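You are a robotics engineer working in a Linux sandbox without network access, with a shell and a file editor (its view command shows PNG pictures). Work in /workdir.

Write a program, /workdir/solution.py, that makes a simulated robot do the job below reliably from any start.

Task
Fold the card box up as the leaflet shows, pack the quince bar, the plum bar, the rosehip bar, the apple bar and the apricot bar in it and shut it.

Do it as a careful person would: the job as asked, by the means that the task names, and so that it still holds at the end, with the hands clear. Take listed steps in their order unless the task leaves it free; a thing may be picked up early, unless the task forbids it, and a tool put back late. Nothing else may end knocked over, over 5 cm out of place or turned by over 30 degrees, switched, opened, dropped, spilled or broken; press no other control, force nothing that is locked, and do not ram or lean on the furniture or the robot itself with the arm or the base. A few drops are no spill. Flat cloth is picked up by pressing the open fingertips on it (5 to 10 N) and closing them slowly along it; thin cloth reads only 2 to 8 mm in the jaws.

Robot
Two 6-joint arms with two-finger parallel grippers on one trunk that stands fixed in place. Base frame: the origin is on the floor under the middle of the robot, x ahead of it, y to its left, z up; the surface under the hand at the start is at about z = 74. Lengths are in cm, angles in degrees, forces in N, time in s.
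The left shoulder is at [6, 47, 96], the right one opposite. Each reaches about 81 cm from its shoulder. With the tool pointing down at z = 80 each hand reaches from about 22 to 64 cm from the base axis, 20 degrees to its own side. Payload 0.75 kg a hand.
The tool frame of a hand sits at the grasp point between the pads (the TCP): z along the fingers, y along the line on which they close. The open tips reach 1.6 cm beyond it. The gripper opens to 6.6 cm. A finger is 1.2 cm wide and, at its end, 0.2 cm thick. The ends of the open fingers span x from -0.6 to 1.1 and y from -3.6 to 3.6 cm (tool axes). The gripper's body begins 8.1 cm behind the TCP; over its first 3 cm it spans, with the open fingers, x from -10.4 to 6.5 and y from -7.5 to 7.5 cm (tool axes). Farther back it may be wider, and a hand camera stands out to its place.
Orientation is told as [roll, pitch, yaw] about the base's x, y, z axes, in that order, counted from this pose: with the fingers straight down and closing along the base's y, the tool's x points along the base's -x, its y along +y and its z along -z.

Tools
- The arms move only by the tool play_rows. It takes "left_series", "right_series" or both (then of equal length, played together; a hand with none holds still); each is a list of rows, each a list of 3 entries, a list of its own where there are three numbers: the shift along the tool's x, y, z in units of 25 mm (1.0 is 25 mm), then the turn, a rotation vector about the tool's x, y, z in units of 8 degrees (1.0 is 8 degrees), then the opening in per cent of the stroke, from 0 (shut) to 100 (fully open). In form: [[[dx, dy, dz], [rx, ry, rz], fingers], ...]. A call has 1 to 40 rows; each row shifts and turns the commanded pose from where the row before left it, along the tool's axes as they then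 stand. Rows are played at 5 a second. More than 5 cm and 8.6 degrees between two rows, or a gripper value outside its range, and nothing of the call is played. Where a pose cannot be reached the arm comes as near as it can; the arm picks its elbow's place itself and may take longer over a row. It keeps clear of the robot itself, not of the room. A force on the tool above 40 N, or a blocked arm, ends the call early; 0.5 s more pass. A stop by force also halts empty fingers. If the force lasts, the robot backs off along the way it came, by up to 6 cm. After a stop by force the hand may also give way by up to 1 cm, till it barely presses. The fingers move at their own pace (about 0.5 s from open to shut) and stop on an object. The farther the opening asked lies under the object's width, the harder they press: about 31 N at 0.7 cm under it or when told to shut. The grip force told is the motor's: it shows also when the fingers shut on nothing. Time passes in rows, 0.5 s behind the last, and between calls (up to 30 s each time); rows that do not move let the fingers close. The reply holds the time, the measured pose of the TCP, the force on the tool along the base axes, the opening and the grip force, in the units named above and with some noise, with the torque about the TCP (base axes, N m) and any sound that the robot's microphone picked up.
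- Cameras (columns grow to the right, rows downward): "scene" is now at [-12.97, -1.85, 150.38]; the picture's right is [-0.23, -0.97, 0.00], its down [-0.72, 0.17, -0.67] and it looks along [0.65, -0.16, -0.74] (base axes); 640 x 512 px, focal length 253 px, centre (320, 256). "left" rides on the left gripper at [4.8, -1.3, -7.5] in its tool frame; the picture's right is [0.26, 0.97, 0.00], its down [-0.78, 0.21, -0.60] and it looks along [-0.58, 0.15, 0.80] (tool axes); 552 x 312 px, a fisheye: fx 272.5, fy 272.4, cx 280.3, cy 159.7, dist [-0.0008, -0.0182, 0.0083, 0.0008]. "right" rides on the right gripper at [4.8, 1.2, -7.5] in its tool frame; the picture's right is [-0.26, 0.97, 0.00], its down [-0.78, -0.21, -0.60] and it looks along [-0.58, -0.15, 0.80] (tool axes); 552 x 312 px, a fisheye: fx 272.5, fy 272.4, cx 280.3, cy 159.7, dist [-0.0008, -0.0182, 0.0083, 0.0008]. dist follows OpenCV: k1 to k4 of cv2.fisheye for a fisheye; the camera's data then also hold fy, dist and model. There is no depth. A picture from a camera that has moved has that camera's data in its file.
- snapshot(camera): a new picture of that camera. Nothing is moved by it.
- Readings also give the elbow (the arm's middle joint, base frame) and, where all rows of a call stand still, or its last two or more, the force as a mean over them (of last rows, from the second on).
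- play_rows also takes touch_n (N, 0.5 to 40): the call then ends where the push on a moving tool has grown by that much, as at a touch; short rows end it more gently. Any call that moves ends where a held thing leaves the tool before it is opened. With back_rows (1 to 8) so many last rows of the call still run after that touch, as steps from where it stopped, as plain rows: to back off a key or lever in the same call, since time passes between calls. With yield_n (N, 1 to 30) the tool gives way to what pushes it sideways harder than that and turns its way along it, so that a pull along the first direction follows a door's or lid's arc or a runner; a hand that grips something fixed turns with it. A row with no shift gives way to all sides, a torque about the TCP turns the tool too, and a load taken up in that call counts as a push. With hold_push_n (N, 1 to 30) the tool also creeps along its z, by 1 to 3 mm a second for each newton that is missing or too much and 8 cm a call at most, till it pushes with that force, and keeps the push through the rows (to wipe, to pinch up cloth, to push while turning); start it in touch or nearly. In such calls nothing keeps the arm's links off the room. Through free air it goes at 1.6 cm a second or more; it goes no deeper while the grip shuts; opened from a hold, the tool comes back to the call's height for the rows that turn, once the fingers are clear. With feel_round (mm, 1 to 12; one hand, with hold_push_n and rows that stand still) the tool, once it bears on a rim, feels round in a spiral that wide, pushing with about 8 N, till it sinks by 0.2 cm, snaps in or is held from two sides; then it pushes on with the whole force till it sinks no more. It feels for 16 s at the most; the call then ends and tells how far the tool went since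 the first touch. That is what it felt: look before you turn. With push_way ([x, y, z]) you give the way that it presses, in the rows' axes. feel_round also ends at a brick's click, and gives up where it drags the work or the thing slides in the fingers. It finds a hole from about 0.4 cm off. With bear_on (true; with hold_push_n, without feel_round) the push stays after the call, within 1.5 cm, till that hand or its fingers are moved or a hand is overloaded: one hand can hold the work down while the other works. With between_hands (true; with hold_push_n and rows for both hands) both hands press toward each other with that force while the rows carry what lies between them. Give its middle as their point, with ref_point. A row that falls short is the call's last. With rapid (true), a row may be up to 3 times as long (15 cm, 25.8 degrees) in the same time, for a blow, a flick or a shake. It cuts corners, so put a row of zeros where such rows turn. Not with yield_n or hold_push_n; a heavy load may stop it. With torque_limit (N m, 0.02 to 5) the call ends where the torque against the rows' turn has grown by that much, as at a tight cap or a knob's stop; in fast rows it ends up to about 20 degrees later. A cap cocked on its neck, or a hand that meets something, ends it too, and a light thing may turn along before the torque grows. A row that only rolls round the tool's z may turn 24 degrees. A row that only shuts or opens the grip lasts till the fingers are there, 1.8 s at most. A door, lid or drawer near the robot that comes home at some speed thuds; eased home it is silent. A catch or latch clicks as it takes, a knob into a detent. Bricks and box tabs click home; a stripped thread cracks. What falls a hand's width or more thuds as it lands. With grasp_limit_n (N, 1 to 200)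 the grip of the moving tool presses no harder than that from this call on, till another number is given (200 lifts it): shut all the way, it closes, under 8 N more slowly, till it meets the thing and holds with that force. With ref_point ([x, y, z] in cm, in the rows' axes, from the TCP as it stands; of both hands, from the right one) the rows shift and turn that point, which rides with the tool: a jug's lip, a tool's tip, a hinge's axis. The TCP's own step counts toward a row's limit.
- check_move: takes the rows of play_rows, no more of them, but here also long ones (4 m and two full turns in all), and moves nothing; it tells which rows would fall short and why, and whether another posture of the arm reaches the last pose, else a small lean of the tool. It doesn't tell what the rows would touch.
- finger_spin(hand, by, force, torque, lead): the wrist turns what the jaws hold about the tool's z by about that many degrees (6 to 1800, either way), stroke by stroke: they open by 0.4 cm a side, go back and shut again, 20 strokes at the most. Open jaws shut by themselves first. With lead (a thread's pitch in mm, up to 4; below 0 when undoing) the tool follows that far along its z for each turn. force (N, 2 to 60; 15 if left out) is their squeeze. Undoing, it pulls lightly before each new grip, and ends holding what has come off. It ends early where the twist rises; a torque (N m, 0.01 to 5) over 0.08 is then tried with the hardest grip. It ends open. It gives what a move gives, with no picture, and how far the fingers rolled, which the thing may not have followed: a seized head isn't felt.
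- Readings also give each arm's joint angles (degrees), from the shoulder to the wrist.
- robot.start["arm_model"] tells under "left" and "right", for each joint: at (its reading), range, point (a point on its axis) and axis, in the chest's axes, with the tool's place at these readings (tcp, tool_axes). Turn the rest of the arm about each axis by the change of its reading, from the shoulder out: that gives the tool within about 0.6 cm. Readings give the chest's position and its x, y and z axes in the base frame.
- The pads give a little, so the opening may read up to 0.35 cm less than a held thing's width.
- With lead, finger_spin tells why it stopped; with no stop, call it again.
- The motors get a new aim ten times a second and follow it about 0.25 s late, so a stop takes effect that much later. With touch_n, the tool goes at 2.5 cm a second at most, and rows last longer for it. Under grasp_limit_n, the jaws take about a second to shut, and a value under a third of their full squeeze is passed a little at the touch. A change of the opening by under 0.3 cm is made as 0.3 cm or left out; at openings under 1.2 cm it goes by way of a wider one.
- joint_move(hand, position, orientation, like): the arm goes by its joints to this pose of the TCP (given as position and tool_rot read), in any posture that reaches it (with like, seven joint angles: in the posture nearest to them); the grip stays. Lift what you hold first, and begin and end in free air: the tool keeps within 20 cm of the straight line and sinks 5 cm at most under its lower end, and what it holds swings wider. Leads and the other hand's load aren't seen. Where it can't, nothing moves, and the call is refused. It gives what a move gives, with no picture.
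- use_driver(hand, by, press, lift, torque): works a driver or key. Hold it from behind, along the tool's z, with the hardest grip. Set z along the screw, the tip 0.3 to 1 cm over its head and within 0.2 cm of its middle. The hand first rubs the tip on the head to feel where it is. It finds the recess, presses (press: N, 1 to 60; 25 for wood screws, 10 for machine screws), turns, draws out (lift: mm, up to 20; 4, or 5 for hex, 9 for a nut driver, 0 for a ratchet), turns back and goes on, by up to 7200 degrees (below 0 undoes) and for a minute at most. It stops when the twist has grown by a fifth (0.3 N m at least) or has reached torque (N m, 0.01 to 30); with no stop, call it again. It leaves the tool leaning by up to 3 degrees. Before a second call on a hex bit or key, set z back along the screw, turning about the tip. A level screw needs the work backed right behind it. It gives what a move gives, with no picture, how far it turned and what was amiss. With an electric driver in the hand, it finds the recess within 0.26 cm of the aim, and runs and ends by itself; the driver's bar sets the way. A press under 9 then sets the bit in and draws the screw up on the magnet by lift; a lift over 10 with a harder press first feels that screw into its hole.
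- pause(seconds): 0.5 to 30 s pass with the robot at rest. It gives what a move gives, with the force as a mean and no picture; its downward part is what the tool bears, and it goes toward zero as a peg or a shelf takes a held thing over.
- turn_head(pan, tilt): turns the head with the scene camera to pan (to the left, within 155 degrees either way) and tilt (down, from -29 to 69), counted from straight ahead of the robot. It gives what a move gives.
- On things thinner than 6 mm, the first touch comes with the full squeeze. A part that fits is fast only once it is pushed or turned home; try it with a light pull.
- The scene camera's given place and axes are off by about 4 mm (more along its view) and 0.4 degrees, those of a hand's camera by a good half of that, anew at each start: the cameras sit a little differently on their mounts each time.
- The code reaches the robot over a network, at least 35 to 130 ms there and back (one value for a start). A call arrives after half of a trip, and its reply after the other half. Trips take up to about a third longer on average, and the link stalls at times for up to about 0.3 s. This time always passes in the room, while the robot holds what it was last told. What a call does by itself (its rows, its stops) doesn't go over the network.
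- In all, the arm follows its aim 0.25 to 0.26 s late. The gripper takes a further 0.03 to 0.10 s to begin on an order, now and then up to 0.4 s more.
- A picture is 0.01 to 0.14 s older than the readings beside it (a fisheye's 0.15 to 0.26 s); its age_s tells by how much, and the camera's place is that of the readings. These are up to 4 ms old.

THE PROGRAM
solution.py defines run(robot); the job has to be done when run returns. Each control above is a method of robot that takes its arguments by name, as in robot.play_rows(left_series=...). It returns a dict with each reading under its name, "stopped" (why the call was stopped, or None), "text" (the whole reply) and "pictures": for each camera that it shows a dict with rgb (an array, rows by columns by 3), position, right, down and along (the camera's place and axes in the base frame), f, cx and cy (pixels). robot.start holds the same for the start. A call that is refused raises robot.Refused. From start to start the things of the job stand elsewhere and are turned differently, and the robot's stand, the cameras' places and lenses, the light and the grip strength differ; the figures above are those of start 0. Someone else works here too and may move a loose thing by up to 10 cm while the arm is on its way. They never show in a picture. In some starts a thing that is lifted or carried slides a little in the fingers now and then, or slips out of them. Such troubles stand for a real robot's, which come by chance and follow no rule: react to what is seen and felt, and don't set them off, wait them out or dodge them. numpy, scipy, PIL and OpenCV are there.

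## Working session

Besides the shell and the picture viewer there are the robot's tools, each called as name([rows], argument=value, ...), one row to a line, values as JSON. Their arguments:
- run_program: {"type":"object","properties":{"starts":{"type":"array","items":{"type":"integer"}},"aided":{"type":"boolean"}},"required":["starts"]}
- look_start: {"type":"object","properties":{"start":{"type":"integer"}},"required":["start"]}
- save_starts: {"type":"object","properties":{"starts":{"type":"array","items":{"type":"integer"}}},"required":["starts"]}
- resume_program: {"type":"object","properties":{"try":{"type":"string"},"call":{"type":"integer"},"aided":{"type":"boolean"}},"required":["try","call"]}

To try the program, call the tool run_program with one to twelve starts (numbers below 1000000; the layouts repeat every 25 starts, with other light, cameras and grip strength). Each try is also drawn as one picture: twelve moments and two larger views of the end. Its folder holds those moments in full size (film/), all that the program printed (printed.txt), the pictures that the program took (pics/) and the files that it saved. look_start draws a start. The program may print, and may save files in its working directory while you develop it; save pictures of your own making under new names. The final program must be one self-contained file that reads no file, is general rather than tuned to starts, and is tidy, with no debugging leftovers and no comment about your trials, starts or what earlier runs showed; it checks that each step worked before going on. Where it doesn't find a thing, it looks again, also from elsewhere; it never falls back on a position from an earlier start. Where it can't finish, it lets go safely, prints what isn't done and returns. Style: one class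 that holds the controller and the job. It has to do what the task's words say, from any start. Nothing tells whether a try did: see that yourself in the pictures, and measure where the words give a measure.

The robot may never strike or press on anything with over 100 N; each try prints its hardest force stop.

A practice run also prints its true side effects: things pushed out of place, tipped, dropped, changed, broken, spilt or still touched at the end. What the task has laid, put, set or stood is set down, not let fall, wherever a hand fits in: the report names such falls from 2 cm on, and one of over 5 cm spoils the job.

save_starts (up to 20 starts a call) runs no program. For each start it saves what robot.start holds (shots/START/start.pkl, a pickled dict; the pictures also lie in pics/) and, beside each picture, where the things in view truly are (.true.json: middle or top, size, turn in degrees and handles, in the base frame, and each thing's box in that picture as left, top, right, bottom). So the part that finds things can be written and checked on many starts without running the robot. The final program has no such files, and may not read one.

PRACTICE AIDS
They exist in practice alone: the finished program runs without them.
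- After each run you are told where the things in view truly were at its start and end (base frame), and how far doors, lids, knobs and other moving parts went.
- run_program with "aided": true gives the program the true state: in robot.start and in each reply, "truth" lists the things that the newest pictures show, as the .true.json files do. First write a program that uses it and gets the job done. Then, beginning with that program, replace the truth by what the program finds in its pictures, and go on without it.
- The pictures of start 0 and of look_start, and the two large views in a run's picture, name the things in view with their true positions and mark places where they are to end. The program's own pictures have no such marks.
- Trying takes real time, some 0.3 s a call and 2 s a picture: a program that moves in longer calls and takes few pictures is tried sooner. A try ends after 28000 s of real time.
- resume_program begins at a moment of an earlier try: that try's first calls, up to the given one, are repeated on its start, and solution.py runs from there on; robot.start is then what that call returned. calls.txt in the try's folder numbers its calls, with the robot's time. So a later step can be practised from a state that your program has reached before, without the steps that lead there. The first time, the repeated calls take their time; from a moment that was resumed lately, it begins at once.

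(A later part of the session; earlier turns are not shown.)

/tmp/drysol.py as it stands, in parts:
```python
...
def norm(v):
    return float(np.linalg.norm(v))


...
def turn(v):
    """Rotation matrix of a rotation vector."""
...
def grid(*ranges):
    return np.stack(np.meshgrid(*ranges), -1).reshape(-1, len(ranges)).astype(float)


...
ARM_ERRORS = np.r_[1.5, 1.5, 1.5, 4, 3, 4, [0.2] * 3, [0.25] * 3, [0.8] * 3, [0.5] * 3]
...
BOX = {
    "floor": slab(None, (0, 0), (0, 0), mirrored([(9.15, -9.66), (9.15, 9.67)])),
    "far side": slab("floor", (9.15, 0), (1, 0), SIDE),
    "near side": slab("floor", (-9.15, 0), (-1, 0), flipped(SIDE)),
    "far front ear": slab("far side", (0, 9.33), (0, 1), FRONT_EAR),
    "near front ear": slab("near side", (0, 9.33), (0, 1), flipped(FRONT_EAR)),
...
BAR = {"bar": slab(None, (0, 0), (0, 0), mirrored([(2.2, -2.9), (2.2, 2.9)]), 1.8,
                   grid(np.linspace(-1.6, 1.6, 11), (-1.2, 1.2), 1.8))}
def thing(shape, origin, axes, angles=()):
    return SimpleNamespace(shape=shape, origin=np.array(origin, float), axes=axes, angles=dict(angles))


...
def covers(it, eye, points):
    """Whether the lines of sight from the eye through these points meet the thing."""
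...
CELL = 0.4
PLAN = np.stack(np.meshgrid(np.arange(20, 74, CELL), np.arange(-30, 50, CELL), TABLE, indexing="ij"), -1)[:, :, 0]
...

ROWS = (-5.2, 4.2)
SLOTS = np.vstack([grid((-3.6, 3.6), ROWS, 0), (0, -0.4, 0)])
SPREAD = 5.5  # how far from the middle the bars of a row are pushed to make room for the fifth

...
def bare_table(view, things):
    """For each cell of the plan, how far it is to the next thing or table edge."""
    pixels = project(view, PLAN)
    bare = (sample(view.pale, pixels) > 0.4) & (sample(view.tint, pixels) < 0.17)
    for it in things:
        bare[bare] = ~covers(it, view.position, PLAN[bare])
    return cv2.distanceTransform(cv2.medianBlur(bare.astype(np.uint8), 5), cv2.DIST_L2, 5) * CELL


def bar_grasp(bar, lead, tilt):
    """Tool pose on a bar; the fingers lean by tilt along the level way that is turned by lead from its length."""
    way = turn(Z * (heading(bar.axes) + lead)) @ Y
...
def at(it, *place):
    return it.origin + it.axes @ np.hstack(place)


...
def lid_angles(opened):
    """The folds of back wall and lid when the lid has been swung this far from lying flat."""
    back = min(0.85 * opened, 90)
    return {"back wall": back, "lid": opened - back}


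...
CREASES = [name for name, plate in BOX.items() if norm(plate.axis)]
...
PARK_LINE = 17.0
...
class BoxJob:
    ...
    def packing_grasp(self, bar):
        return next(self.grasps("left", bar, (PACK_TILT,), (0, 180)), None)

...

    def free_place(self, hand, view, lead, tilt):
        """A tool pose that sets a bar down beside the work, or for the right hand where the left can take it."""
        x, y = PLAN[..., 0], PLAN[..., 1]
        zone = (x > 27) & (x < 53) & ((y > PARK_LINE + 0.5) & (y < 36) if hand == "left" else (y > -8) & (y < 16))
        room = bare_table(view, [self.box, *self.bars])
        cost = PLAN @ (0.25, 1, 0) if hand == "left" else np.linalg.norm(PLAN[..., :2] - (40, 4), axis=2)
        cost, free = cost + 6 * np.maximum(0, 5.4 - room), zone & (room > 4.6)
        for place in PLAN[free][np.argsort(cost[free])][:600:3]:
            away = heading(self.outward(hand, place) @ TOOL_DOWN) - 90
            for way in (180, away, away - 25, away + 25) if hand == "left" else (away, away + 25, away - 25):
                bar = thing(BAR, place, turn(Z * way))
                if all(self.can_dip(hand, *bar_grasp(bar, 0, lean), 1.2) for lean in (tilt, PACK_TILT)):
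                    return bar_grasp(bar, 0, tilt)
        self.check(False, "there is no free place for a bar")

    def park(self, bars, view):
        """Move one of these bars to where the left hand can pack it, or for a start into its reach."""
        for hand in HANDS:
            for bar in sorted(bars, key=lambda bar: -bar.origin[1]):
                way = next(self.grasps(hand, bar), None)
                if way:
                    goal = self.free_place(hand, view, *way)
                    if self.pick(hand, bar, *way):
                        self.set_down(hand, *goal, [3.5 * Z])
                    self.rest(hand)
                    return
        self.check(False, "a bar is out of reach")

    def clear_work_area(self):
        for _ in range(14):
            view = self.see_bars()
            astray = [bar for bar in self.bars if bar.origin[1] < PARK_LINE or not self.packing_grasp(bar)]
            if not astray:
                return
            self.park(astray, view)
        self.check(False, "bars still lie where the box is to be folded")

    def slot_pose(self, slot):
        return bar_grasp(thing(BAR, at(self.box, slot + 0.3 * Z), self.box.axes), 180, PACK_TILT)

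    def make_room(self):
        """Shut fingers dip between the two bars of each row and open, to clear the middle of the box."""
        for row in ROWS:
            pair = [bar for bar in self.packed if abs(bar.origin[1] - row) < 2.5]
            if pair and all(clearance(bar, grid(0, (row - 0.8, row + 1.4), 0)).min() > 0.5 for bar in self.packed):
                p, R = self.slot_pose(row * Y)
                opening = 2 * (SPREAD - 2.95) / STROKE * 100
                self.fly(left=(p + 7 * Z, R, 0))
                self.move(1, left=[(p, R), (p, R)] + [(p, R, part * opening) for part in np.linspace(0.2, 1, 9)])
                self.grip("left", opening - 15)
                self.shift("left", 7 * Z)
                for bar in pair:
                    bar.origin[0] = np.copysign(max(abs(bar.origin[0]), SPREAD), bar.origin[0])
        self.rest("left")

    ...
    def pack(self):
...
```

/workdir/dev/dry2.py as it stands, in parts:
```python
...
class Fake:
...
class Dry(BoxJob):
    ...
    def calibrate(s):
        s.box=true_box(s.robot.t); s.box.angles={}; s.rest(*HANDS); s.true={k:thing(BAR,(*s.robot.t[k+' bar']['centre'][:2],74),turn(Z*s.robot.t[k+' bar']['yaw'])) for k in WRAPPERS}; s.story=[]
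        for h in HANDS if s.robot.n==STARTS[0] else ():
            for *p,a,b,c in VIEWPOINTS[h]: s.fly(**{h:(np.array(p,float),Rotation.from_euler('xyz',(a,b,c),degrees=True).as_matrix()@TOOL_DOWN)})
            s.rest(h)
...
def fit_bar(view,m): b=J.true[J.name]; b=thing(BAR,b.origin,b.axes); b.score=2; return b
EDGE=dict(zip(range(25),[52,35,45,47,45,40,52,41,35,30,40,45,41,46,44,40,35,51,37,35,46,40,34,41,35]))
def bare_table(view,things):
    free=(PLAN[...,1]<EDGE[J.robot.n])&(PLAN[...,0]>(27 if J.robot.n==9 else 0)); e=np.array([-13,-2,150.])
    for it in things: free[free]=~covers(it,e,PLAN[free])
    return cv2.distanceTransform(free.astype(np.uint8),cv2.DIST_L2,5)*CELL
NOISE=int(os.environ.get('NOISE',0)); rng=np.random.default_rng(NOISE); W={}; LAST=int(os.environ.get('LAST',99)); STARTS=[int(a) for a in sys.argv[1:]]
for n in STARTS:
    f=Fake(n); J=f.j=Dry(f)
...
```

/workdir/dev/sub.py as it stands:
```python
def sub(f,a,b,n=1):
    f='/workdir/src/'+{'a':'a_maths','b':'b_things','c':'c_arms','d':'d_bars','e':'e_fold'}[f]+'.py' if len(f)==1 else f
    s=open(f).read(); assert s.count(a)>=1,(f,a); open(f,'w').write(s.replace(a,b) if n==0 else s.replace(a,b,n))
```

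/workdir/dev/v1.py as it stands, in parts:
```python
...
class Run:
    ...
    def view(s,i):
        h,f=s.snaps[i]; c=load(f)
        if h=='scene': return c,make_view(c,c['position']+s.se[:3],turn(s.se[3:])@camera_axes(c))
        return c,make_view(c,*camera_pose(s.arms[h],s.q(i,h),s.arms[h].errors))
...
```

View /tmp/a.png

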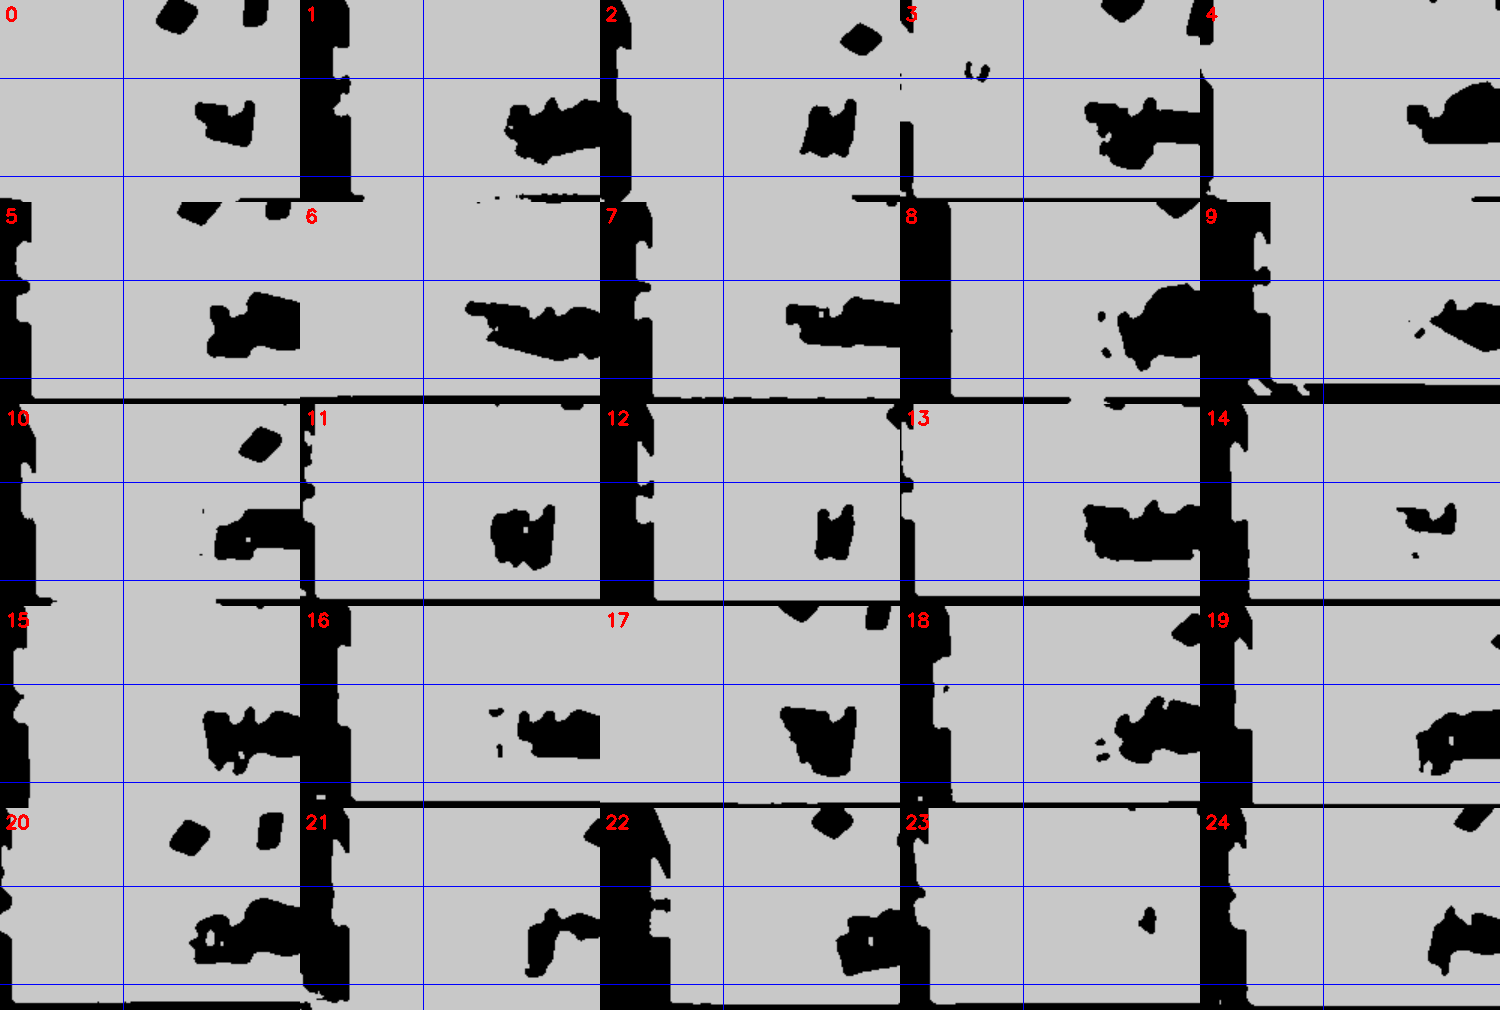

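```bash
cd /workdir && cat > /tmp/e.py <<'E'
exec(open('dev/sub.py').read())
sub('b','''        bare[bare] = ~covers(it, view.position, PLAN[bare])
    return cv2.distanceTransform(cv2.medianBlur(bare.astype(np.uint8), 5), cv2.DIST_L2, 5) * CELL
''','''        bare[bare] = ~covers(it, view.position, PLAN[bare])
    bare = cv2.medianBlur(bare.astype(np.uint8), 5)
    ends = np.max(bare * PLAN[..., 1], 1)[(PLAN[:, 0, 0] > 27) & (PLAN[:, 0, 0] < 50)]
    bare[PLAN[..., 1] > np.percentile(ends, 20)] = 0  # the table ends straight; a pale wall may show beyond it
    return cv2.distanceTransform(bare, cv2.DIST_L2, 5) * CELL
''')
sub('b','ROWS = (-5.2, 4.2)','ROWS = (-5.0, 4.2)')
sub('b','SPREAD = 5.5 ','SPREAD = 5.4 ')
sub('d','grid(0, (row - 0.8, row + 1.4), 0)','grid(0, (row - 1.4, row + 0.8), 0)')
sub('d','self.slot_pose(row * Y)','self.slot_pose((row - 0.6) * Y)')
sub('d','''    def free_place(self, hand, view, lead, tilt):''','''    def free_place(self, hand, view, tilt):''')
sub('d','''        x, y = PLAN[..., 0], PLAN[..., 1]
        zone = (x > 27) & (x < 53) & ((y > PARK_LINE + 0.5) & (y < 36) if hand == "left" else (y > -8) & (y < 16))
        room = bare_table(view, [self.box, *self.bars])
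        cost = PLAN @ (0.25, 1, 0) if hand == "left" else np.linalg.norm(PLAN[..., :2] - (40, 4), axis=2)
        cost, free = cost + 6 * np.maximum(0, 5.4 - room), zone & (room > 4.6)
        for place in PLAN[free][np.argsort(cost[free])][:600:3]:
''','''        places, room = PLAN[::2, ::2], bare_table(view, [self.box, *self.bars])[::2, ::2]
        x, y = places[..., 0], places[..., 1]
        if hand == "left":
            zone, cost = (x < 58) & (y > PARK_LINE + 0.9) & (y < 36), y + 0.25 * x + 3 * np.maximum(0, x - 53)
        else:
            zone, cost = (x < 53) & (y > -8) & (y < 16), np.hypot(x - 40, y - 4)
        cost, free = cost + np.interp(room, (3.9, 4.6, 5.4), (40, 5, 0)), zone & (x > 27) & (room > 3.9)
        for place in places[free][np.argsort(cost[free])]:
''')
sub('d','self.free_place(hand, view, *way)','self.free_place(hand, view, way[1])')
sub('d','if bar.origin[1] < PARK_LINE or not self.packing_grasp(bar)]','if bar.origin[1] < PARK_LINE]')
s=open('dev/dry2.py').read()
s=s.replace("EDGE=dict(zip(range(25),[52,35,45,47,45,40,52,41,35,30,40,45,41,46,44,40,35,51,37,35,46,40,34,41,35]))","EDGE=dict(zip(range(25),[52,36,42,46,46,41,52,36,36,31,40,46,35,46,37,42,36,51,36,36,47,37,31,42,41]))")
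s=s.replace("(27 if J.robot.n==9 else 0)","(25 if J.robot.n==9 else 21)")
open('dev/dry2.py','w').write(s)
E
python3 /tmp/e.py; python3 -c "print(__import__('numpy').arange(-30,50,.4)[::2][57:63])"; cat > dev/dry3.py <<'E'
"""dry3.py SEED LAYOUT...: clear and pack only, with bars moved about and slips"""
import sys; seed=int(sys.argv[1]); sys.argv=sys.argv[:1]+sys.argv[2:]; s=open('/workdir/dev/dry2.py').read(); exec(s[:s.index('for n in STARTS:')])
rng=np.random.default_rng(seed); STARTS0=STARTS; STARTS=[-1]
class D(Dry):
    def pick(s,h,bar,lead,tilt):
        if rng.random()<.15:
            for _ in range(30):
                b=thing(BAR,bar.origin+np.r_[rng.uniform(-7,7,2),0],bar.axes@turn(Z*rng.normal()*25)); o=b.origin
                if 28<o[0]<62 and o[1]<EDGE[s.robot.n]-4 and not covers(s.box,o+50*Z,np.array([at(b,u,v,0) for u in(-3,3) for v in(-4,4)])).any() and all(x is bar or norm(x.origin-o)>7 for x in s.true.values()): bar.origin,bar.axes=b.origin,b.axes; s.story.append('moved'); return False
        return super().pick(h,bar,lead,tilt)
    def set_down(s,*a):
        super().set_down(*a); s.true[s.name].origin[:2]+=rng.normal(size=2)*.3
for n in STARTS0:
    f=Fake(n); J=f.j=D(f); t0=time.time()
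    for a in J.arms.values(): a.errors[:6]=rng.normal(size=6)*ARM_ERRORS[:6]
    try:
        J.calibrate(); J.clear_work_area(); J.story.append('|'); J.box=thing(BOX,(34.5+rng.normal()*.7,-.5+rng.normal()*.7,74),turn(Z*(-5+rng.normal()*2)),{**dict.fromkeys(CREASES,88),**lid_angles(48)}); J.pack()
        print(n,'ok','%.0fs'%(time.time()-t0),*J.story)
    except Exception as e: print(n,'FAIL',repr(e),*J.story)
E
nproc; export OMP_NUM_THREADS=1; for s in 1 2 3 4; do (python3 dev/dry3.py $s 9 22 9 22 9 22 9 22 9 22 $(seq 0 24) > /tmp/d$s.txt 2>&1 &) ; done; sleep 420; cat /tmp/d?.txt | grep -c " ok "; grep -h -v " ok " /tmp/d?.txt; head -4 /tmp/d1.txt
```

```text
[15.6 16.4 17.2 18.  18.8 19.6]
2
139
13 FAIL RuntimeError('a bar is out of reach') ros:l0/25>41,20 qui:l180/25>39,29
9 ok 6s app:l0/25>42,17 apr:l168/45>30,17 qui:l0/45>51,17 plu:l270/25>36,24 ros:r204/45>40,4 ros:l0/25>46,25 | apr:l0/25>31,-6 app:l0/25>39,-6 qui:l0/25>32,3 plu:l0/25>39,2 ros:l0/25>35,-2
22 ok 5s moved qui:l-12/25>45,17 app:l0/25>29,17 apr:l-12/25>37,17 ros:l0/25>54,17 plu:l277/45>34,25 | apr:l0/25>30,-4 qui:l0/25>37,-5 app:l0/25>30,4 ros:l0/25>38,3 plu:l0/25>34,0
9 ok 6s app:l0/25>42,17 apr:l168/45>30,17 qui:l0/45>51,17 plu:l270/25>36,24 ros:r204/45>40,4 ros:l0/25>47,25 | apr:l0/25>30,-5 qui:l0/25>37,-6 app:l0/25>31,3 moved ros:l0/25>38,2 plu:l0/25>34,-1
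22 ok 6s qui:l90/25>34,19 app:l0/25>45,17 apr:l-12/25>54,17 ros:l0/25>41,25 moved plu:l0/45>51,25 | apr:l0/25>30,-5 app:l0/25>37,-5 qui:l0/25>31,4 ros:l0/25>38,3 moved plu:l0/25>34,-1
```

```bash
cd /workdir; wc -l src/*.py solution.py; ls dev; ls /tmp/d?.txt
```

```text
   156 src/a_maths.py
   403 src/b_things.py
   320 src/c_arms.py
   139 src/d_bars.py
   483 src/e_fold.py
  1590 solution.py
  3091 total
aid.py
ang.py
b1.py
b2.py
b3.py
base.py
build.py
cal.json
calib_cache.py
core.py
dry.py
dry2.py
dry3.py
e1.py
e2.py
e3.py
e4.py
e5.py
e6.py
e7.py
e8.py
e9.py
f1.py
f2.py
f3.py
f4.py
f5.py
f6.py
f7.py
f8.py
fit0.pkl
fit0.py
fitk.py
g1.py
g2.py
g3.py
g4.py
h1.py
half.npy
harness.py
kin0.py
lag.py
lg.sh
lib0.py
lib1.py
lid1.py
masks.py
mk.py
model.py
mosaic.py
ops.py
ops2.py
ops3.py
ops4.py
ops5.py
ops6.py
p1.py
p2.py
p3.py
p4.py
pl.py
pl2.py
plan.py
pr.sh
rect.py
refine.py
reg.py
reg2.py
sheet.py
side.py
sub.py
v0.py
v1.py
/tmp/d1.txt
/tmp/d2.txt
/tmp/d3.txt
/tmp/d4.txt
```

```bash
cd /workdir; cat src/d_bars.py
```

```text
    # ------------------------------------------------------------------ bars

    def can_dip(self, hand, p, R, margin):
        """Whether a hand can come down to this pose and stay clear of the robot's deck."""
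        rear = min((p + R @ (x, y, -9))[0] for x, y in ((7, 0), (-12, 0), (0, 8), (0, -8)))
        return rear > 20 + margin and all(self.reaches(hand, p + by, R, 57.5 - margin) for by in (0, 5 * Z, R @ HOVER))

    def grasps(self, hand, bar, tilts=(PACK_TILT, 35, 45), leads=None):
        """Ways (lead, tilt) for a hand to take a bar, the easiest first."""
        ways = []
        for lead in leads or (0, 180, 90, 270, 12, -12, 168, 192, 24, -24, 156, 204, 83, 97, 263, 277):
            for tilt in tilts:
                p, R = bar_grasp(bar, lead, tilt)
                tight = any(clearance(other, p + R @ fingertip(side, 7.4)) < 0.8
                            for other in self.bars if other is not bar for side in (-1, 1))
                cost = abs((lead + 45) % 90 - 45) + 20 * (abs(sin(lead)) > 0.7) + tilt / 2 + 60 * tight
                ways.append((cost + 4 * max(0, stretch(self.arms[hand], p, R) - 54), p, R, lead, tilt))
        for _, p, R, lead, tilt in sorted(ways, key=lambda way: way[0]):
            if self.can_dip(hand, p, R, 0):
                yield lead, tilt

    def packing_grasp(self, bar):
        return next(self.grasps("left", bar, (PACK_TILT,), (0, 180)), None)

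    def pick(self, hand, expected, lead, tilt):
        """Take a bar, after a look from above it; tells whether it is in the fingers."""
        p, R = bar_grasp(expected, lead, tilt)
        self.fly(**{hand: (p + R @ HOVER, R, 100)})
        self.wait(0.6)
        bar = fit_bar(self.look(hand), expected.origin)
        if bar.axes[:, 0] @ expected.axes[:, 0] < 0:
            bar.axes = bar.axes @ turn(180 * Z)
        moved = norm(bar.origin - expected.origin) > 1.5 or bar.axes[:, 0] @ expected.axes[:, 0] < cos(25)
        if bar.score < 0.75 or moved:
            return False
        p, R = bar_grasp(bar, lead, tilt)
        self.move(1.5, **{hand: [(p + 3 * Z, R), (p, R), (p, R)]})
        if self.pose(hand)[0][2] < p[2] + 0.8:
            self.grip(hand, 0, grasp_limit_n=6)
            if abs(self.width(hand) - (5.7 if abs(sin(lead)) > 0.7 else 4.3)) < 0.7:
                return True
            self.grip(hand, 100)
        self.shift(hand, 6 * Z)
        return False

    def set_down(self, hand, p, R, way):
        """Carry the bar in the fingers low over the table, then by way of these offsets to a pose, and let it go."""
        self.shift(hand, 3.5 * Z)
        self.fly(**{hand: (p + way[0], R)})
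        self.check(self.width(hand) > 3.5, "a bar slipped from the fingers")
        self.move(1.5, **{hand: [(p + by, R) for by in way[1:]] + [(p + Z, R), (p, R), (p, R, 0, -1.5 * Z)]})
        self.check(self.width(hand) > 3.5, "a bar slipped from the fingers")
        self.grip(hand, min(100, (self.width(hand) + 0.7) / STROKE * 100))
        self.shift(hand, 7 * Z)

    def free_place(self, hand, view, tilt):
        """A tool pose that sets a bar down beside the work, or for the right hand where the left can take it."""
        places, room = PLAN[::2, ::2], bare_table(view, [self.box, *self.bars])[::2, ::2]
        x, y = places[..., 0], places[..., 1]
        if hand == "left":
            zone, cost = (x < 58) & (y > PARK_LINE + 0.9) & (y < 36), y + 0.25 * x + 3 * np.maximum(0, x - 53)
        else:
            zone, cost = (x < 53) & (y > -8) & (y < 16), np.hypot(x - 40, y - 4)
        cost, free = cost + np.interp(room, (3.9, 4.6, 5.4), (40, 5, 0)), zone & (x > 27) & (room > 3.9)
        for place in places[free][np.argsort(cost[free])]:
            away = heading(self.outward(hand, place) @ TOOL_DOWN) - 90
            for way in (180, away, away - 25, away + 25) if hand == "left" else (away, away + 25, away - 25):
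                bar = thing(BAR, place, turn(Z * way))
                if all(self.can_dip(hand, *bar_grasp(bar, 0, lean), 1.2) for lean in (tilt, PACK_TILT)):
                    return bar_grasp(bar, 0, tilt)
        self.check(False, "there is no free place for a bar")

    def park(self, bars, view):
        """Move one of these bars to where the left hand can pack it, or for a start into its reach."""
        for hand in HANDS:
            for bar in sorted(bars, key=lambda bar: -bar.origin[1]):
                way = next(self.grasps(hand, bar), None)
                if way:
                    goal = self.free_place(hand, view, way[1])
                    if self.pick(hand, bar, *way):
                        self.set_down(hand, *goal, [3.5 * Z])
                    self.rest(hand)
                    return
        self.check(False, "a bar is out of reach")

    def clear_work_area(self):
        for _ in range(14):
            view = self.see_bars()
            astray = [bar for bar in self.bars if bar.origin[1] < PARK_LINE]
            if not astray:
                return
            self.park(astray, view)
        self.check(False, "bars still lie where the box is to be folded")

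    def slot_pose(self, slot):
        return bar_grasp(thing(BAR, at(self.box, slot + 0.3 * Z), self.box.axes), 180, PACK_TILT)

    def make_room(self):
        """Shut fingers dip between the two bars of each row and open, to clear the middle of the box."""
        for row in ROWS:
            pair = [bar for bar in self.packed if abs(bar.origin[1] - row) < 2.5]
            if pair and all(clearance(bar, grid(0, (row - 1.4, row + 0.8), 0)).min() > 0.5 for bar in self.packed):
                p, R = self.slot_pose((row - 0.6) * Y)
                opening = 2 * (SPREAD - 2.95) / STROKE * 100
                self.fly(left=(p + 7 * Z, R, 0))
                self.move(1, left=[(p, R), (p, R)] + [(p, R, part * opening) for part in np.linspace(0.2, 1, 9)])
                self.grip("left", opening - 15)
                self.shift("left", 7 * Z)
                for bar in pair:
                    bar.origin[0] = np.copysign(max(abs(bar.origin[0]), SPREAD), bar.origin[0])
        self.rest("left")

    def pack_bar(self, bar, slot):
        outside, above = self.box.axes @ Y * (14.5 - slot[1]), (5.6 - slot[2]) * Z
        if self.pick("left", bar, *self.packing_grasp(bar)):
            self.set_down("left", *self.slot_pose(slot), [outside + above - 2.1 * Z, outside + above, above])
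            self.packed.append(thing(BAR, slot, np.eye(3)))
        self.rest("left")

    def pack(self):
        spread = False
        for _ in range(16):
            self.see_box()
            view = self.see_bars()
            if len(self.packed) == len(WRAPPERS):
                return
            self.check(self.bars, "a bar is not to be seen")
            ready, slot = [bar for bar in self.bars if self.packing_grasp(bar)], free_slot(self.packed)
            if not ready:
                self.park(self.bars, view)
            elif slot is None and not spread:
                self.make_room()
                spread = True
            else:
                slot = upper_slot(self.packed) if slot is None else slot
                self.check(slot is not None, "there is no room left in the box")
                self.pack_bar(min(ready, key=lambda bar: bar.origin[1]), slot)
        self.check(False, "not all bars are in the box")
```

```bash
cd /workdir; cat dev/dry3.py; grep -n -i "out of reach" /tmp/d?.txt; head -c 1500 /tmp/d1.txt
```

```text
"""dry3.py SEED LAYOUT...: clear and pack only, with bars moved about and slips"""
import sys; seed=int(sys.argv[1]); sys.argv=sys.argv[:1]+sys.argv[2:]; s=open('/workdir/dev/dry2.py').read(); exec(s[:s.index('for n in STARTS:')])
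rng=np.random.default_rng(seed); STARTS0=STARTS; STARTS=[-1]
class D(Dry):
    def pick(s,h,bar,lead,tilt):
        if rng.random()<.15:
            for _ in range(30):
                b=thing(BAR,bar.origin+np.r_[rng.uniform(-7,7,2),0],bar.axes@turn(Z*rng.normal()*25)); o=b.origin
                if 28<o[0]<62 and o[1]<EDGE[s.robot.n]-4 and not covers(s.box,o+50*Z,np.array([at(b,u,v,0) for u in(-3,3) for v in(-4,4)])).any() and all(x is bar or norm(x.origin-o)>7 for x in s.true.values()): bar.origin,bar.axes=b.origin,b.axes; s.story.append('moved'); return False
        return super().pick(h,bar,lead,tilt)
    def set_down(s,*a):
        super().set_down(*a); s.true[s.name].origin[:2]+=rng.normal(size=2)*.3
for n in STARTS0:
    f=Fake(n); J=f.j=D(f); t0=time.time()
    for a in J.arms.values(): a.errors[:6]=rng.normal(size=6)*ARM_ERRORS[:6]
    try:
        J.calibrate(); J.clear_work_area(); J.story.append('|'); J.box=thing(BOX,(34.5+rng.normal()*.7,-.5+rng.normal()*.7,74),turn(Z*(-5+rng.normal()*2)),{**dict.fromkeys(CREASES,88),**lid_angles(48)}); J.pack()
        print(n,'ok','%.0fs'%(time.time()-t0),*J.story)
    except Exception as e: print(n,'FAIL',repr(e),*J.story)
/tmp/d1.txt:24:13 FAIL RuntimeError('a bar is out of reach') ros:l0/25>41,20 qui:l180/25>39,29
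9 ok 6s app:l0/25>42,17 apr:l168/45>30,17 qui:l0/45>51,17 plu:l270/25>36,24 ros:r204/45>40,4 ros:l0/25>46,25 | apr:l0/25>31,-6 app:l0/25>39,-6 qui:l0/25>32,3 plu:l0/25>39,2 ros:l0/25>35,-2
22 ok 5s moved qui:l-12/25>45,17 app:l0/25>29,17 apr:l-12/25>37,17 ros:l0/25>54,17 plu:l277/45>34,25 | apr:l0/25>30,-4 qui:l0/25>37,-5 app:l0/25>30,4 ros:l0/25>38,3 plu:l0/25>34,0
9 ok 6s app:l0/25>42,17 apr:l168/45>30,17 qui:l0/45>51,17 plu:l270/25>36,24 ros:r204/45>40,4 ros:l0/25>47,25 | apr:l0/25>30,-5 qui:l0/25>37,-6 app:l0/25>31,3 moved ros:l0/25>38,2 plu:l0/25>34,-1
22 ok 6s qui:l90/25>34,19 app:l0/25>45,17 apr:l-12/25>54,17 ros:l0/25>41,25 moved plu:l0/45>51,25 | apr:l0/25>30,-5 app:l0/25>37,-5 qui:l0/25>31,4 ros:l0/25>38,3 moved plu:l0/25>34,-1
9 ok 6s app:l0/25>42,17 apr:l168/45>30,17 qui:l0/45>51,17 plu:l270/25>36,24 ros:r204/45>40,4 ros:l0/25>46,25 | app:l0/25>30,-5 apr:l180/25>37,-6 qui:l0/25>31,3 moved plu:l180/25>38,2 moved ros:l0/25>34,-1
22 ok 5s qui:l90/25>34,19 app:l0/25>45,17 apr:l-12/25>30,25 ros:l0/25>54,17 plu:l277/45>42,25 | app:l0/25>29,-6 moved ros:l0/25>37,-7 qui:l0/25>30,2 moved apr:l0/25>37,2 plu:l0/25>33,-2
9 ok 7s app:l0/25>42,17 apr:l168/45>30,17 moved qui:l0/45>51,17 plu:l270/25>37,24 ros:r204/45>40,4 ros:l0/25>47,25 | app:l0/25>30,-5 moved qui:l0/25>37,-6 plu:l0/25>30,3 ros:l0/25>37,2 apr:l168/35>42,17 apr:l0/25>33,-1
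22 ok 5s qui:l90/25>34,19 app:l0/25>45,17 apr:l-12/25>30,25 ros:l0/25>54,17 plu:l277/45>41,25 | ros:l0/25>30,-5 app:l0/25>38,-6 qui:l0/25>32,3
```

```bash
cd /workdir; cat src/c_arms.py
```

```text
# ---------------------------------------------------------------------- the job

REST = {"left": np.array([30.0, 38, 98]), "right": np.array([32.0, -42, 98])}
# tool poses (x, y, z, roll, pitch, yaw) from which a hand looks at the flat blank to learn its errors
VIEWPOINTS = {
    "left": [(27, 13, 90, -20, -30, -50), (32, 12, 89, -30, 5, -80), (41, 14, 87, -55, -35, -30),
             (36, 12, 94, -5, -35, -140), (34, -2, 93, 55, 0, -95), (39, -9, 86, -10, 50, 140),
             (38, -7, 89, -25, 45, 45)],
    "right": [(30, -38, 93, 20, 0, -5), (43, -41, 85, 30, -30, 65), (44, -25, 94, 60, 20, -130),
              (30, -11, 94, 40, 30, -130), (32, -19, 89, -45, 25, 20), (36, -9, 93, -30, 15, -90),
              (44, -42, 96, -45, 35, -140)],
}
CREASES = [name for name, plate in BOX.items() if norm(plate.axis)]
HANDLE_BENDS = {"front wall": 18, "wall top": 11, "inner wall": 12}
SPRING_BACK = 0.585  # the part of a fold that card keeps
DEEP_PINCH = 1.05    # how near to its crease the fingertips first take a plate
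TRIES = 5
PARK_LINE = 17.0
PACK_TILT = 25
HOVER = np.array([1.0, 0, -6.5])  # where, in its own axes, a hand stands back from a bar to look at it


class BoxJob:
    """Drives both arms and does the job. A check that fails raises RuntimeError; run() then tries again."""

    def __init__(self, robot):
        self.robot = robot
        self.reply = robot.start
        self.arms = {hand: self.make_arm(hand) for hand in HANDS}
        self.scene_errors = np.zeros(6)
        self.box = thing(BOX, (40, -18, TABLE), np.eye(3))
        self.handle = None
        self.bars = []
        self.packed = []
        self.clicks = 0
        self.retrying = False

    def check(self, good, trouble):
        if not good:
            raise RuntimeError(trouble)

    # ------------------------------------------------------------------ arms

    def make_arm(self, hand):
        start = self.robot.start
        model, chest, picture = start["arm_model"][hand], np.array(start["chest position"]), start["pictures"][hand]
        arm = SimpleNamespace(
            q0=np.array(model["at"])[JOINTS], points=np.array(model["point"])[JOINTS] + chest,
            axes=unit(np.array(model["axis"])[JOINTS]), limits=np.array(model["range"])[JOINTS],
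            p0=np.array(model["tcp"]) + chest, R0=Rotation.from_matrix(np.array(model["tool_axes"]).T).as_matrix(),
            errors=np.zeros(18), grip=100.0, effort=1.0)
        arm.shoulder = arm.points[1]
        arm.mount = arm.R0.T @ (picture["position"] - arm.p0), arm.R0.T @ camera_axes(picture)
        self.settle(arm, arm.q0)
        return arm

    def settle(self, arm, q):
        """Note that an arm has come to stand at these joint readings, under a command that is only roughly known."""
        arm.q, arm.way, arm.load = q, np.zeros(6), np.zeros(3)
        arm.sent, arm.adrift = forward(arm, q - sag(arm, q))[:2], True

    def read_joints(self, hand):
        rough = np.array(self.reply[hand + "_joint angles"])[JOINTS]
        R = Rotation.from_euler("xyz", self.reply[hand + "_tool_rot"], degrees=True).as_matrix() @ TOOL_DOWN
        fine = inverse(self.arms[hand], np.array(self.reply[hand + "_position"]), R, rough)
        return fine if fine is not None and np.abs(fine - rough).max() < 0.5 else rough

    def pose(self, hand):
        """Where the tool is."""
        return true_pose(self.arms[hand], self.read_joints(hand))

    def aim(self, hand):
        """Where the tool was last asked to be."""
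        return true_pose(self.arms[hand], self.arms[hand].q)

    def resting(self, hand):
        return norm(self.aim(hand)[0] - REST[hand]) < 1

    def width(self, hand):
        return self.reply[hand + "_gripper_width"]

    def reaches(self, hand, p, R, most=56.5):
        q = posture(self.arms[hand], p, R) if 26 < stretch(self.arms[hand], p, R) < most else None
        return q is not None and q[4] > 15 and abs(q[5]) < 160

    def trace(self, hand, stops, step, swing):
        """Joints, grip and load row by row along straight lines through stops of (p, R[, grip[, load]])."""
        arm = self.arms[hand]
        (p0, R0), grip0, load0, q, rows = self.aim(hand), arm.grip, arm.load, arm.q, []
        for p, R, *more in stops:
            grip, load = more[0] if more else grip0, more[1] if len(more) > 1 else np.zeros(3)
            spin = turn_of(R0.T @ R)
            count = int(max(norm(p - p0) / step, norm(spin) / swing) - 1e-3) + 1
            for t in np.arange(1, count + 1) / count:
                q = joints_for(arm, p0 + (p - p0) * t, R0 @ turn(spin * t), q)
                self.check(q is not None, f"the {hand} hand cannot reach {np.round(p, 1)}")
                rows.append((q, grip0 + (grip - grip0) * t, load0 + (load - load0) * t))
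            p0, R0, grip0, load0 = p, R, grip, load
        return rows

    def encode(self, hand, rows):
        """Rows for play_rows; each leads by what friction, weight and the wanted push hold back."""
        arm, series = self.arms[hand], []
        for q, grip, load in rows:
            arm.way = np.clip(arm.way + (q - arm.q) / 0.06, -1, 1)
            torque = np.degrees(forward(arm, q + arm.errors[:6])[2][:3].T @ load) * arm.effort / 100
            p, R, _ = forward(arm, q + arm.way * JOINT_DRAG - sag(arm, q) + torque / JOINT_STIFFNESS)
            shift, spin = arm.sent[1].T @ (p - arm.sent[0]), turn_of(arm.sent[1].T @ R)
            part = min(1, 4.9 / max(norm(shift), 1e-9), 8.5 / max(norm(spin), 1e-9))
            series.append([list(shift * part / 2.5), list(spin * part / 8), float(np.clip(grip, 0, 100))])
            arm.sent = arm.sent[0] + arm.sent[1] @ shift * part, arm.sent[1] @ turn(spin * part)
            arm.q, arm.grip, arm.load = q, grip, load
        return series

    def play(self, rows, **options):
        """Play rows of joints for one hand or both.

        Card that slides off a finger is no reason to stop, and a hand that pushed too hard goes on more gently.
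        """
        count, done, stops = max(len(r) for r in rows.values()), 0, 0
        rows = {hand: r + [r[-1]] * (count - len(r)) for hand, r in rows.items()}
        while done < count:
            series = {hand + "_series": self.encode(hand, r[done:done + 40]) for hand, r in rows.items()}
            self.reply = self.robot.play_rows(**series, **options)
            self.clicks += self.reply["text"].count("click")
            trouble = self.reply["stopped"] or "out of reach" in self.reply["text"] and "a hand fell short of its aim"
            if not trouble:
                done += 40
                continue
            for hand, arm in self.arms.items():  # a stop resets the commands of both arms
                rows.setdefault(hand, [(arm.q, arm.grip, arm.load)] * count)
                self.settle(arm, self.read_joints(hand))
            stop, stops = re.search(r"row (\d+) \((\w+) hand.*(left the tool|passed its limit)", trouble), stops + 1
            self.check(stop and stops < 8, trouble)
            row, hand = done + int(stop[1]) - 1, stop[2]
            done = min(max(row, done + 1), count - 1)
            if stop[3] == "passed its limit":
                self.arms[hand].effort -= 0.25
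                self.check(self.arms[hand].effort > 0.4 and max(norm(r[2]) for r in rows[hand]) > 5, trouble)

    def move(self, step=2.0, swing=5.0, **stops):
        self.play({hand: self.trace(hand, hand_stops, step, swing) for hand, hand_stops in stops.items()})

    def grip(self, hand, opening, load=np.zeros(3), **options):
        self.play({hand: [(self.arms[hand].q, opening, load)]}, **options)

    def shift(self, hand, *steps):
        """Move a hand by these steps, one after the other, without turning it."""
        p, R = self.aim(hand)
        self.move(**{hand: [(p + by, R) for by in np.cumsum(steps, 0)]})

    def wait(self, seconds):
        self.reply = self.robot.pause(seconds=seconds)

    def fly(self, **goals):
        """Take hands through free air to (p, R[, grip]): the tip goes straight, the joints choose the turn."""
        rows = {}
        for hand, (p, R, *grip) in goals.items():
            arm, p0 = self.arms[hand], self.aim(hand)[0]
            goal = posture(arm, p, R)
            self.check(goal is not None, f"the {hand} hand cannot reach {np.round(p, 1)}")
            axes = [true_pose(arm, arm.q + (goal - arm.q) * t)[1] for t in np.linspace(0, 1, 9)]
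            spin = sum(norm(turn_of(a.T @ b)) for a, b in zip(axes, axes[1:]))
            count, rows[hand] = int(max(norm(p - p0) / 3, spin / 6.5)) + 1, []
            for t in np.arange(1, count + 1) / count:
                q = arm.q + (goal - arm.q) * t
                straight = joints_for(arm, p0 + (p - p0) * t, true_pose(arm, q)[1], q)
                near = straight is not None and np.abs(straight - q).max() < 30
                rows[hand].append((straight if near else q, grip[0] if grip else arm.grip, np.zeros(3)))
        self.play(rows)

    def rest(self, *hands):
        """Take hands out of the way; an arm whose command is no longer known exactly is given it anew."""
        self.fly(**{hand: (REST[hand], TOOL_DOWN, 100) for hand in hands})
        for hand in hands:
            arm = self.arms[hand]
            arm.effort = 1.0
            if arm.adrift:
                p, R = arm.sent
                angles = Rotation.from_matrix(R @ TOOL_DOWN).as_euler("xyz", degrees=True)
                self.reply = self.robot.joint_move(hand=hand, position=list(p), orientation=list(angles))
                arm.adrift = False

    def outward(self, hand, point):
        """Tool axes for touching a point from above; they lean the more the farther it is from the shoulder."""
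        way = (point - self.arms[hand].shoulder) * (1, 1, 0)
        tilt = np.interp(norm(way), (30, 62), (0, 25))
        return tool_axes(unit(way) * sin(tilt) - Z * cos(tilt), np.cross(Z, way))

    def press(self, hand, point, R, opening, force):
        p = point - R @ fingertip()
        self.fly(**{hand: (p + 8 * Z, R, opening)})
        self.move(1, **{hand: [(p + 0.5 * Z, R), (p, R), (p, R), (p, R, opening, -force * Z)]})

    # ------------------------------------------------------------------ eyes

    def look(self, camera="scene"):
        picture = self.robot.snapshot(camera=camera)["pictures"][camera]
        if camera == "scene":
            return make_view(picture, picture["position"] + self.scene_errors[:3],
                             turn(self.scene_errors[3:]) @ camera_axes(picture))
        arm = self.arms[camera]
        return make_view(picture, *camera_pose(arm, self.read_joints(camera), arm.errors))

    def look_from(self, hand, eye, target):
        """The view of a hand's camera from this place; the hand then rests again."""
        mount, ways = self.arms[hand].mount, []
        for spin in range(0, 360, 20):
            R = tool_axes(target - eye, turn(Z * spin) @ Y) @ turn(-12 * X) @ mount[1].T
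            p = eye - R @ mount[0]
            if self.reaches(hand, p, R):
                q = posture(self.arms[hand], p, R)
                ways.append((abs(q[3]) + abs(q[5]) + 2 * abs(q[4] - 70), p, R))
        self.check(ways, f"the {hand} hand's camera cannot get to {np.round(eye)}")
        self.fly(**{hand: (*min(ways, key=lambda way: way[0])[1:], 100)})
        self.wait(0.6)
        view = self.look(hand)
        self.rest(hand)
        return view

    def look_round(self):
        """Views of the table: the head's, and then those of hands that are at rest."""
        yield self.look()
        for hand, x, y in (("left", 40, 26), ("left", 42, 6), ("right", 40, -14)):
            if self.resting(hand):
                yield self.look_from(hand, np.array([x, y, 110.0]), np.array([x + 3, y - 3, TABLE]))

    def see_box(self, choices=()):
        """Find the box lying on the table, with the angles noted or one of these choices of angles; gives the view."""
        near = grid(np.arange(-2, 2.1, 0.8), np.arange(-2, 2.1, 0.8), 0, 0, 0, np.arange(-6, 7, 2))
        wide = grid(np.arange(-18, 19, 2.25), np.arange(-24, 25, 2.4), 0, 0, 0, np.arange(-42, 43, 7))
        bends = {name: 25 if any(name in angles for angles in choices) else 4 for name in CREASES}
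        for view in self.look_round():
            guess, others = self.box, [bent(self.box, angles) for angles in choices[::4]]
            starts = [guess, *others] + [best_move(view, it, it.origin, wide, 1.6) for it in (guess, *others)]
            fits = [fit([view], best_move(view, it, it.origin, near, 0.8), (2, 2, 0, 0, 0, 5), bends) for it in starts]
            best = max(fits, key=lambda it: len(it.matched))
            if choices:
                guess = best_fold(view, thing(BOX, best.origin, best.axes, guess.angles), [{}, *choices])
                best = fit([view], guess, (2, 2, 0, 0, 0, 5), dict.fromkeys(CREASES, 4))
            if len(best.matched) > 0.3 * len(silhouette(best, view.position)[0]) and best.doubt[:2].max() < 0.25:
                self.box = thing(BOX, best.origin, best.axes, guess.angles)
                return view
        self.check(False, "the box is not to be seen")

    def see_tipped(self, expected):
        """The box as it hangs from the left hand, with the bends of its lid."""
        view = self.look()
        moves = grid(*[np.arange(-1.5, 1.6, 0.75)] * 2, 0, 0, 0, (-4, -2, 0, 2, 4))
        seen = fit([view], best_move(view, expected, expected.origin, moves, 0.8), (0.8, 0.8, 0.8, 3, 3, 3),
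                   dict.fromkeys(CREASES, 2))
        self.check(len(seen.matched) > 80, "the box does not hang as it should")
        return seen

    def see_fold(self, name):
        """How far a plate is folded, as the right hand's camera sees it from above."""
        plate = BOX[name]
        out = np.cross(Z, (BOX[plate.parent] if "ear" in name else plate).axis)
        self.see_box()
        eye, target = at(self.box, plate.middle - 7 * out + 25 * Z), at(self.box, plate.middle - 2 * out)
        view = self.look_from("right", eye, target)
        bends, reaches = dict.fromkeys(CREASES, 4), (10, 6, 4, 3, 2)
        seen = fit([view], self.box, (0.3, 0.3, 0, 0, 0, 0.5), {**bends, name: 25}, reaches)
        guess = best_fold(view, seen, [{name: a} for a in (self.box.angles.get(name, 0), *range(0, 101, 5))])
        seen = fit([view], guess, (0.3, 0.3, 0, 0, 0, 0.5), bends, reaches)
        self.check(len(seen.matched) > 15, "the box is not where it was")
        self.box.angles[name] = seen.angles[name]
        return seen.angles[name]

    def see_lid(self):
        """How far the lid is swung over: 0 is flat and 180 is shut."""
        self.see_box([lid_angles(opened) for opened in range(0, 181, 6)])
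        return self.box.angles["back wall"] + self.box.angles["lid"]

    def see_bars(self):
        """Find the bars, in the box and on the table; gives the head's view."""
        views, found = [], []
        for view in self.look_round():
            views.append(view)
            found, packed = distinct(found + find_bars(view, self.box)), find_packed(views[0], self.box)
            if len(found) + len(packed) == len(WRAPPERS):
                self.packed = packed
            self.bars = found[:len(WRAPPERS) - len(self.packed)]
            if len(self.bars) + len(self.packed) == len(WRAPPERS):
                break
        return views[0]

    def calibrate(self):
        """Learn the errors of the head's camera and of both arms from the flat blank."""
        self.reply = self.robot.turn_head(pan=-8, tilt=50)
        self.rest(*HANDS)
        self.scene_errors = np.zeros(6)
        view = self.see_box()
        blank, loose = self.box, (5, 5, 5, 15, 15, 15)
        self.scene_errors, _ = camera_errors(lambda _, e: (view.position + e[:3], turn(e[3:]) @ view.axes),
                                             SCENE_ERRORS, blank, [sighting(view, fit([view], blank, loose))])
        for hand, arm in self.arms.items():
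            arm.errors, sightings, misfits = np.zeros(18), [], []
            for *p, roll, pitch, yaw in VIEWPOINTS[hand]:
                R = Rotation.from_euler("xyz", (roll, pitch, yaw), degrees=True).as_matrix() @ TOOL_DOWN
                self.fly(**{hand: (np.array(p, float), R)})
                self.wait(0.6)
                view = self.look(hand)
                span = np.linspace(-1, 1, 15) * (11 if len(sightings) < 3 else 4)
                moves = grid(0, 0, 0, span, span, span[1::3])
                moves[:, 3:] = moves[:, 3:] @ view.axes.T
                guess = best_move(view, blank, view.position, moves, 0.7)
                seen = fit([view], guess, loose, reaches=(14, 10, 6, 4, 3, 2))
                if len(seen.matched) > 60:
                    sightings.append(sighting(view, seen, self.read_joints(hand)))
                    while sightings:
                        arm.errors, misfits = camera_errors(partial(camera_pose, arm), ARM_ERRORS, blank, sightings)
                        if misfits.max() < 7:
                            break
                        del sightings[misfits.argmax()]
            self.rest(hand)
            self.check(len(sightings) >= 5, f"the {hand} hand's camera did not make out the blank")
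        self.see_box()
        self.check(norm(self.box.origin - blank.origin) < 0.4, "the blank was moved while the hands looked at it")
```

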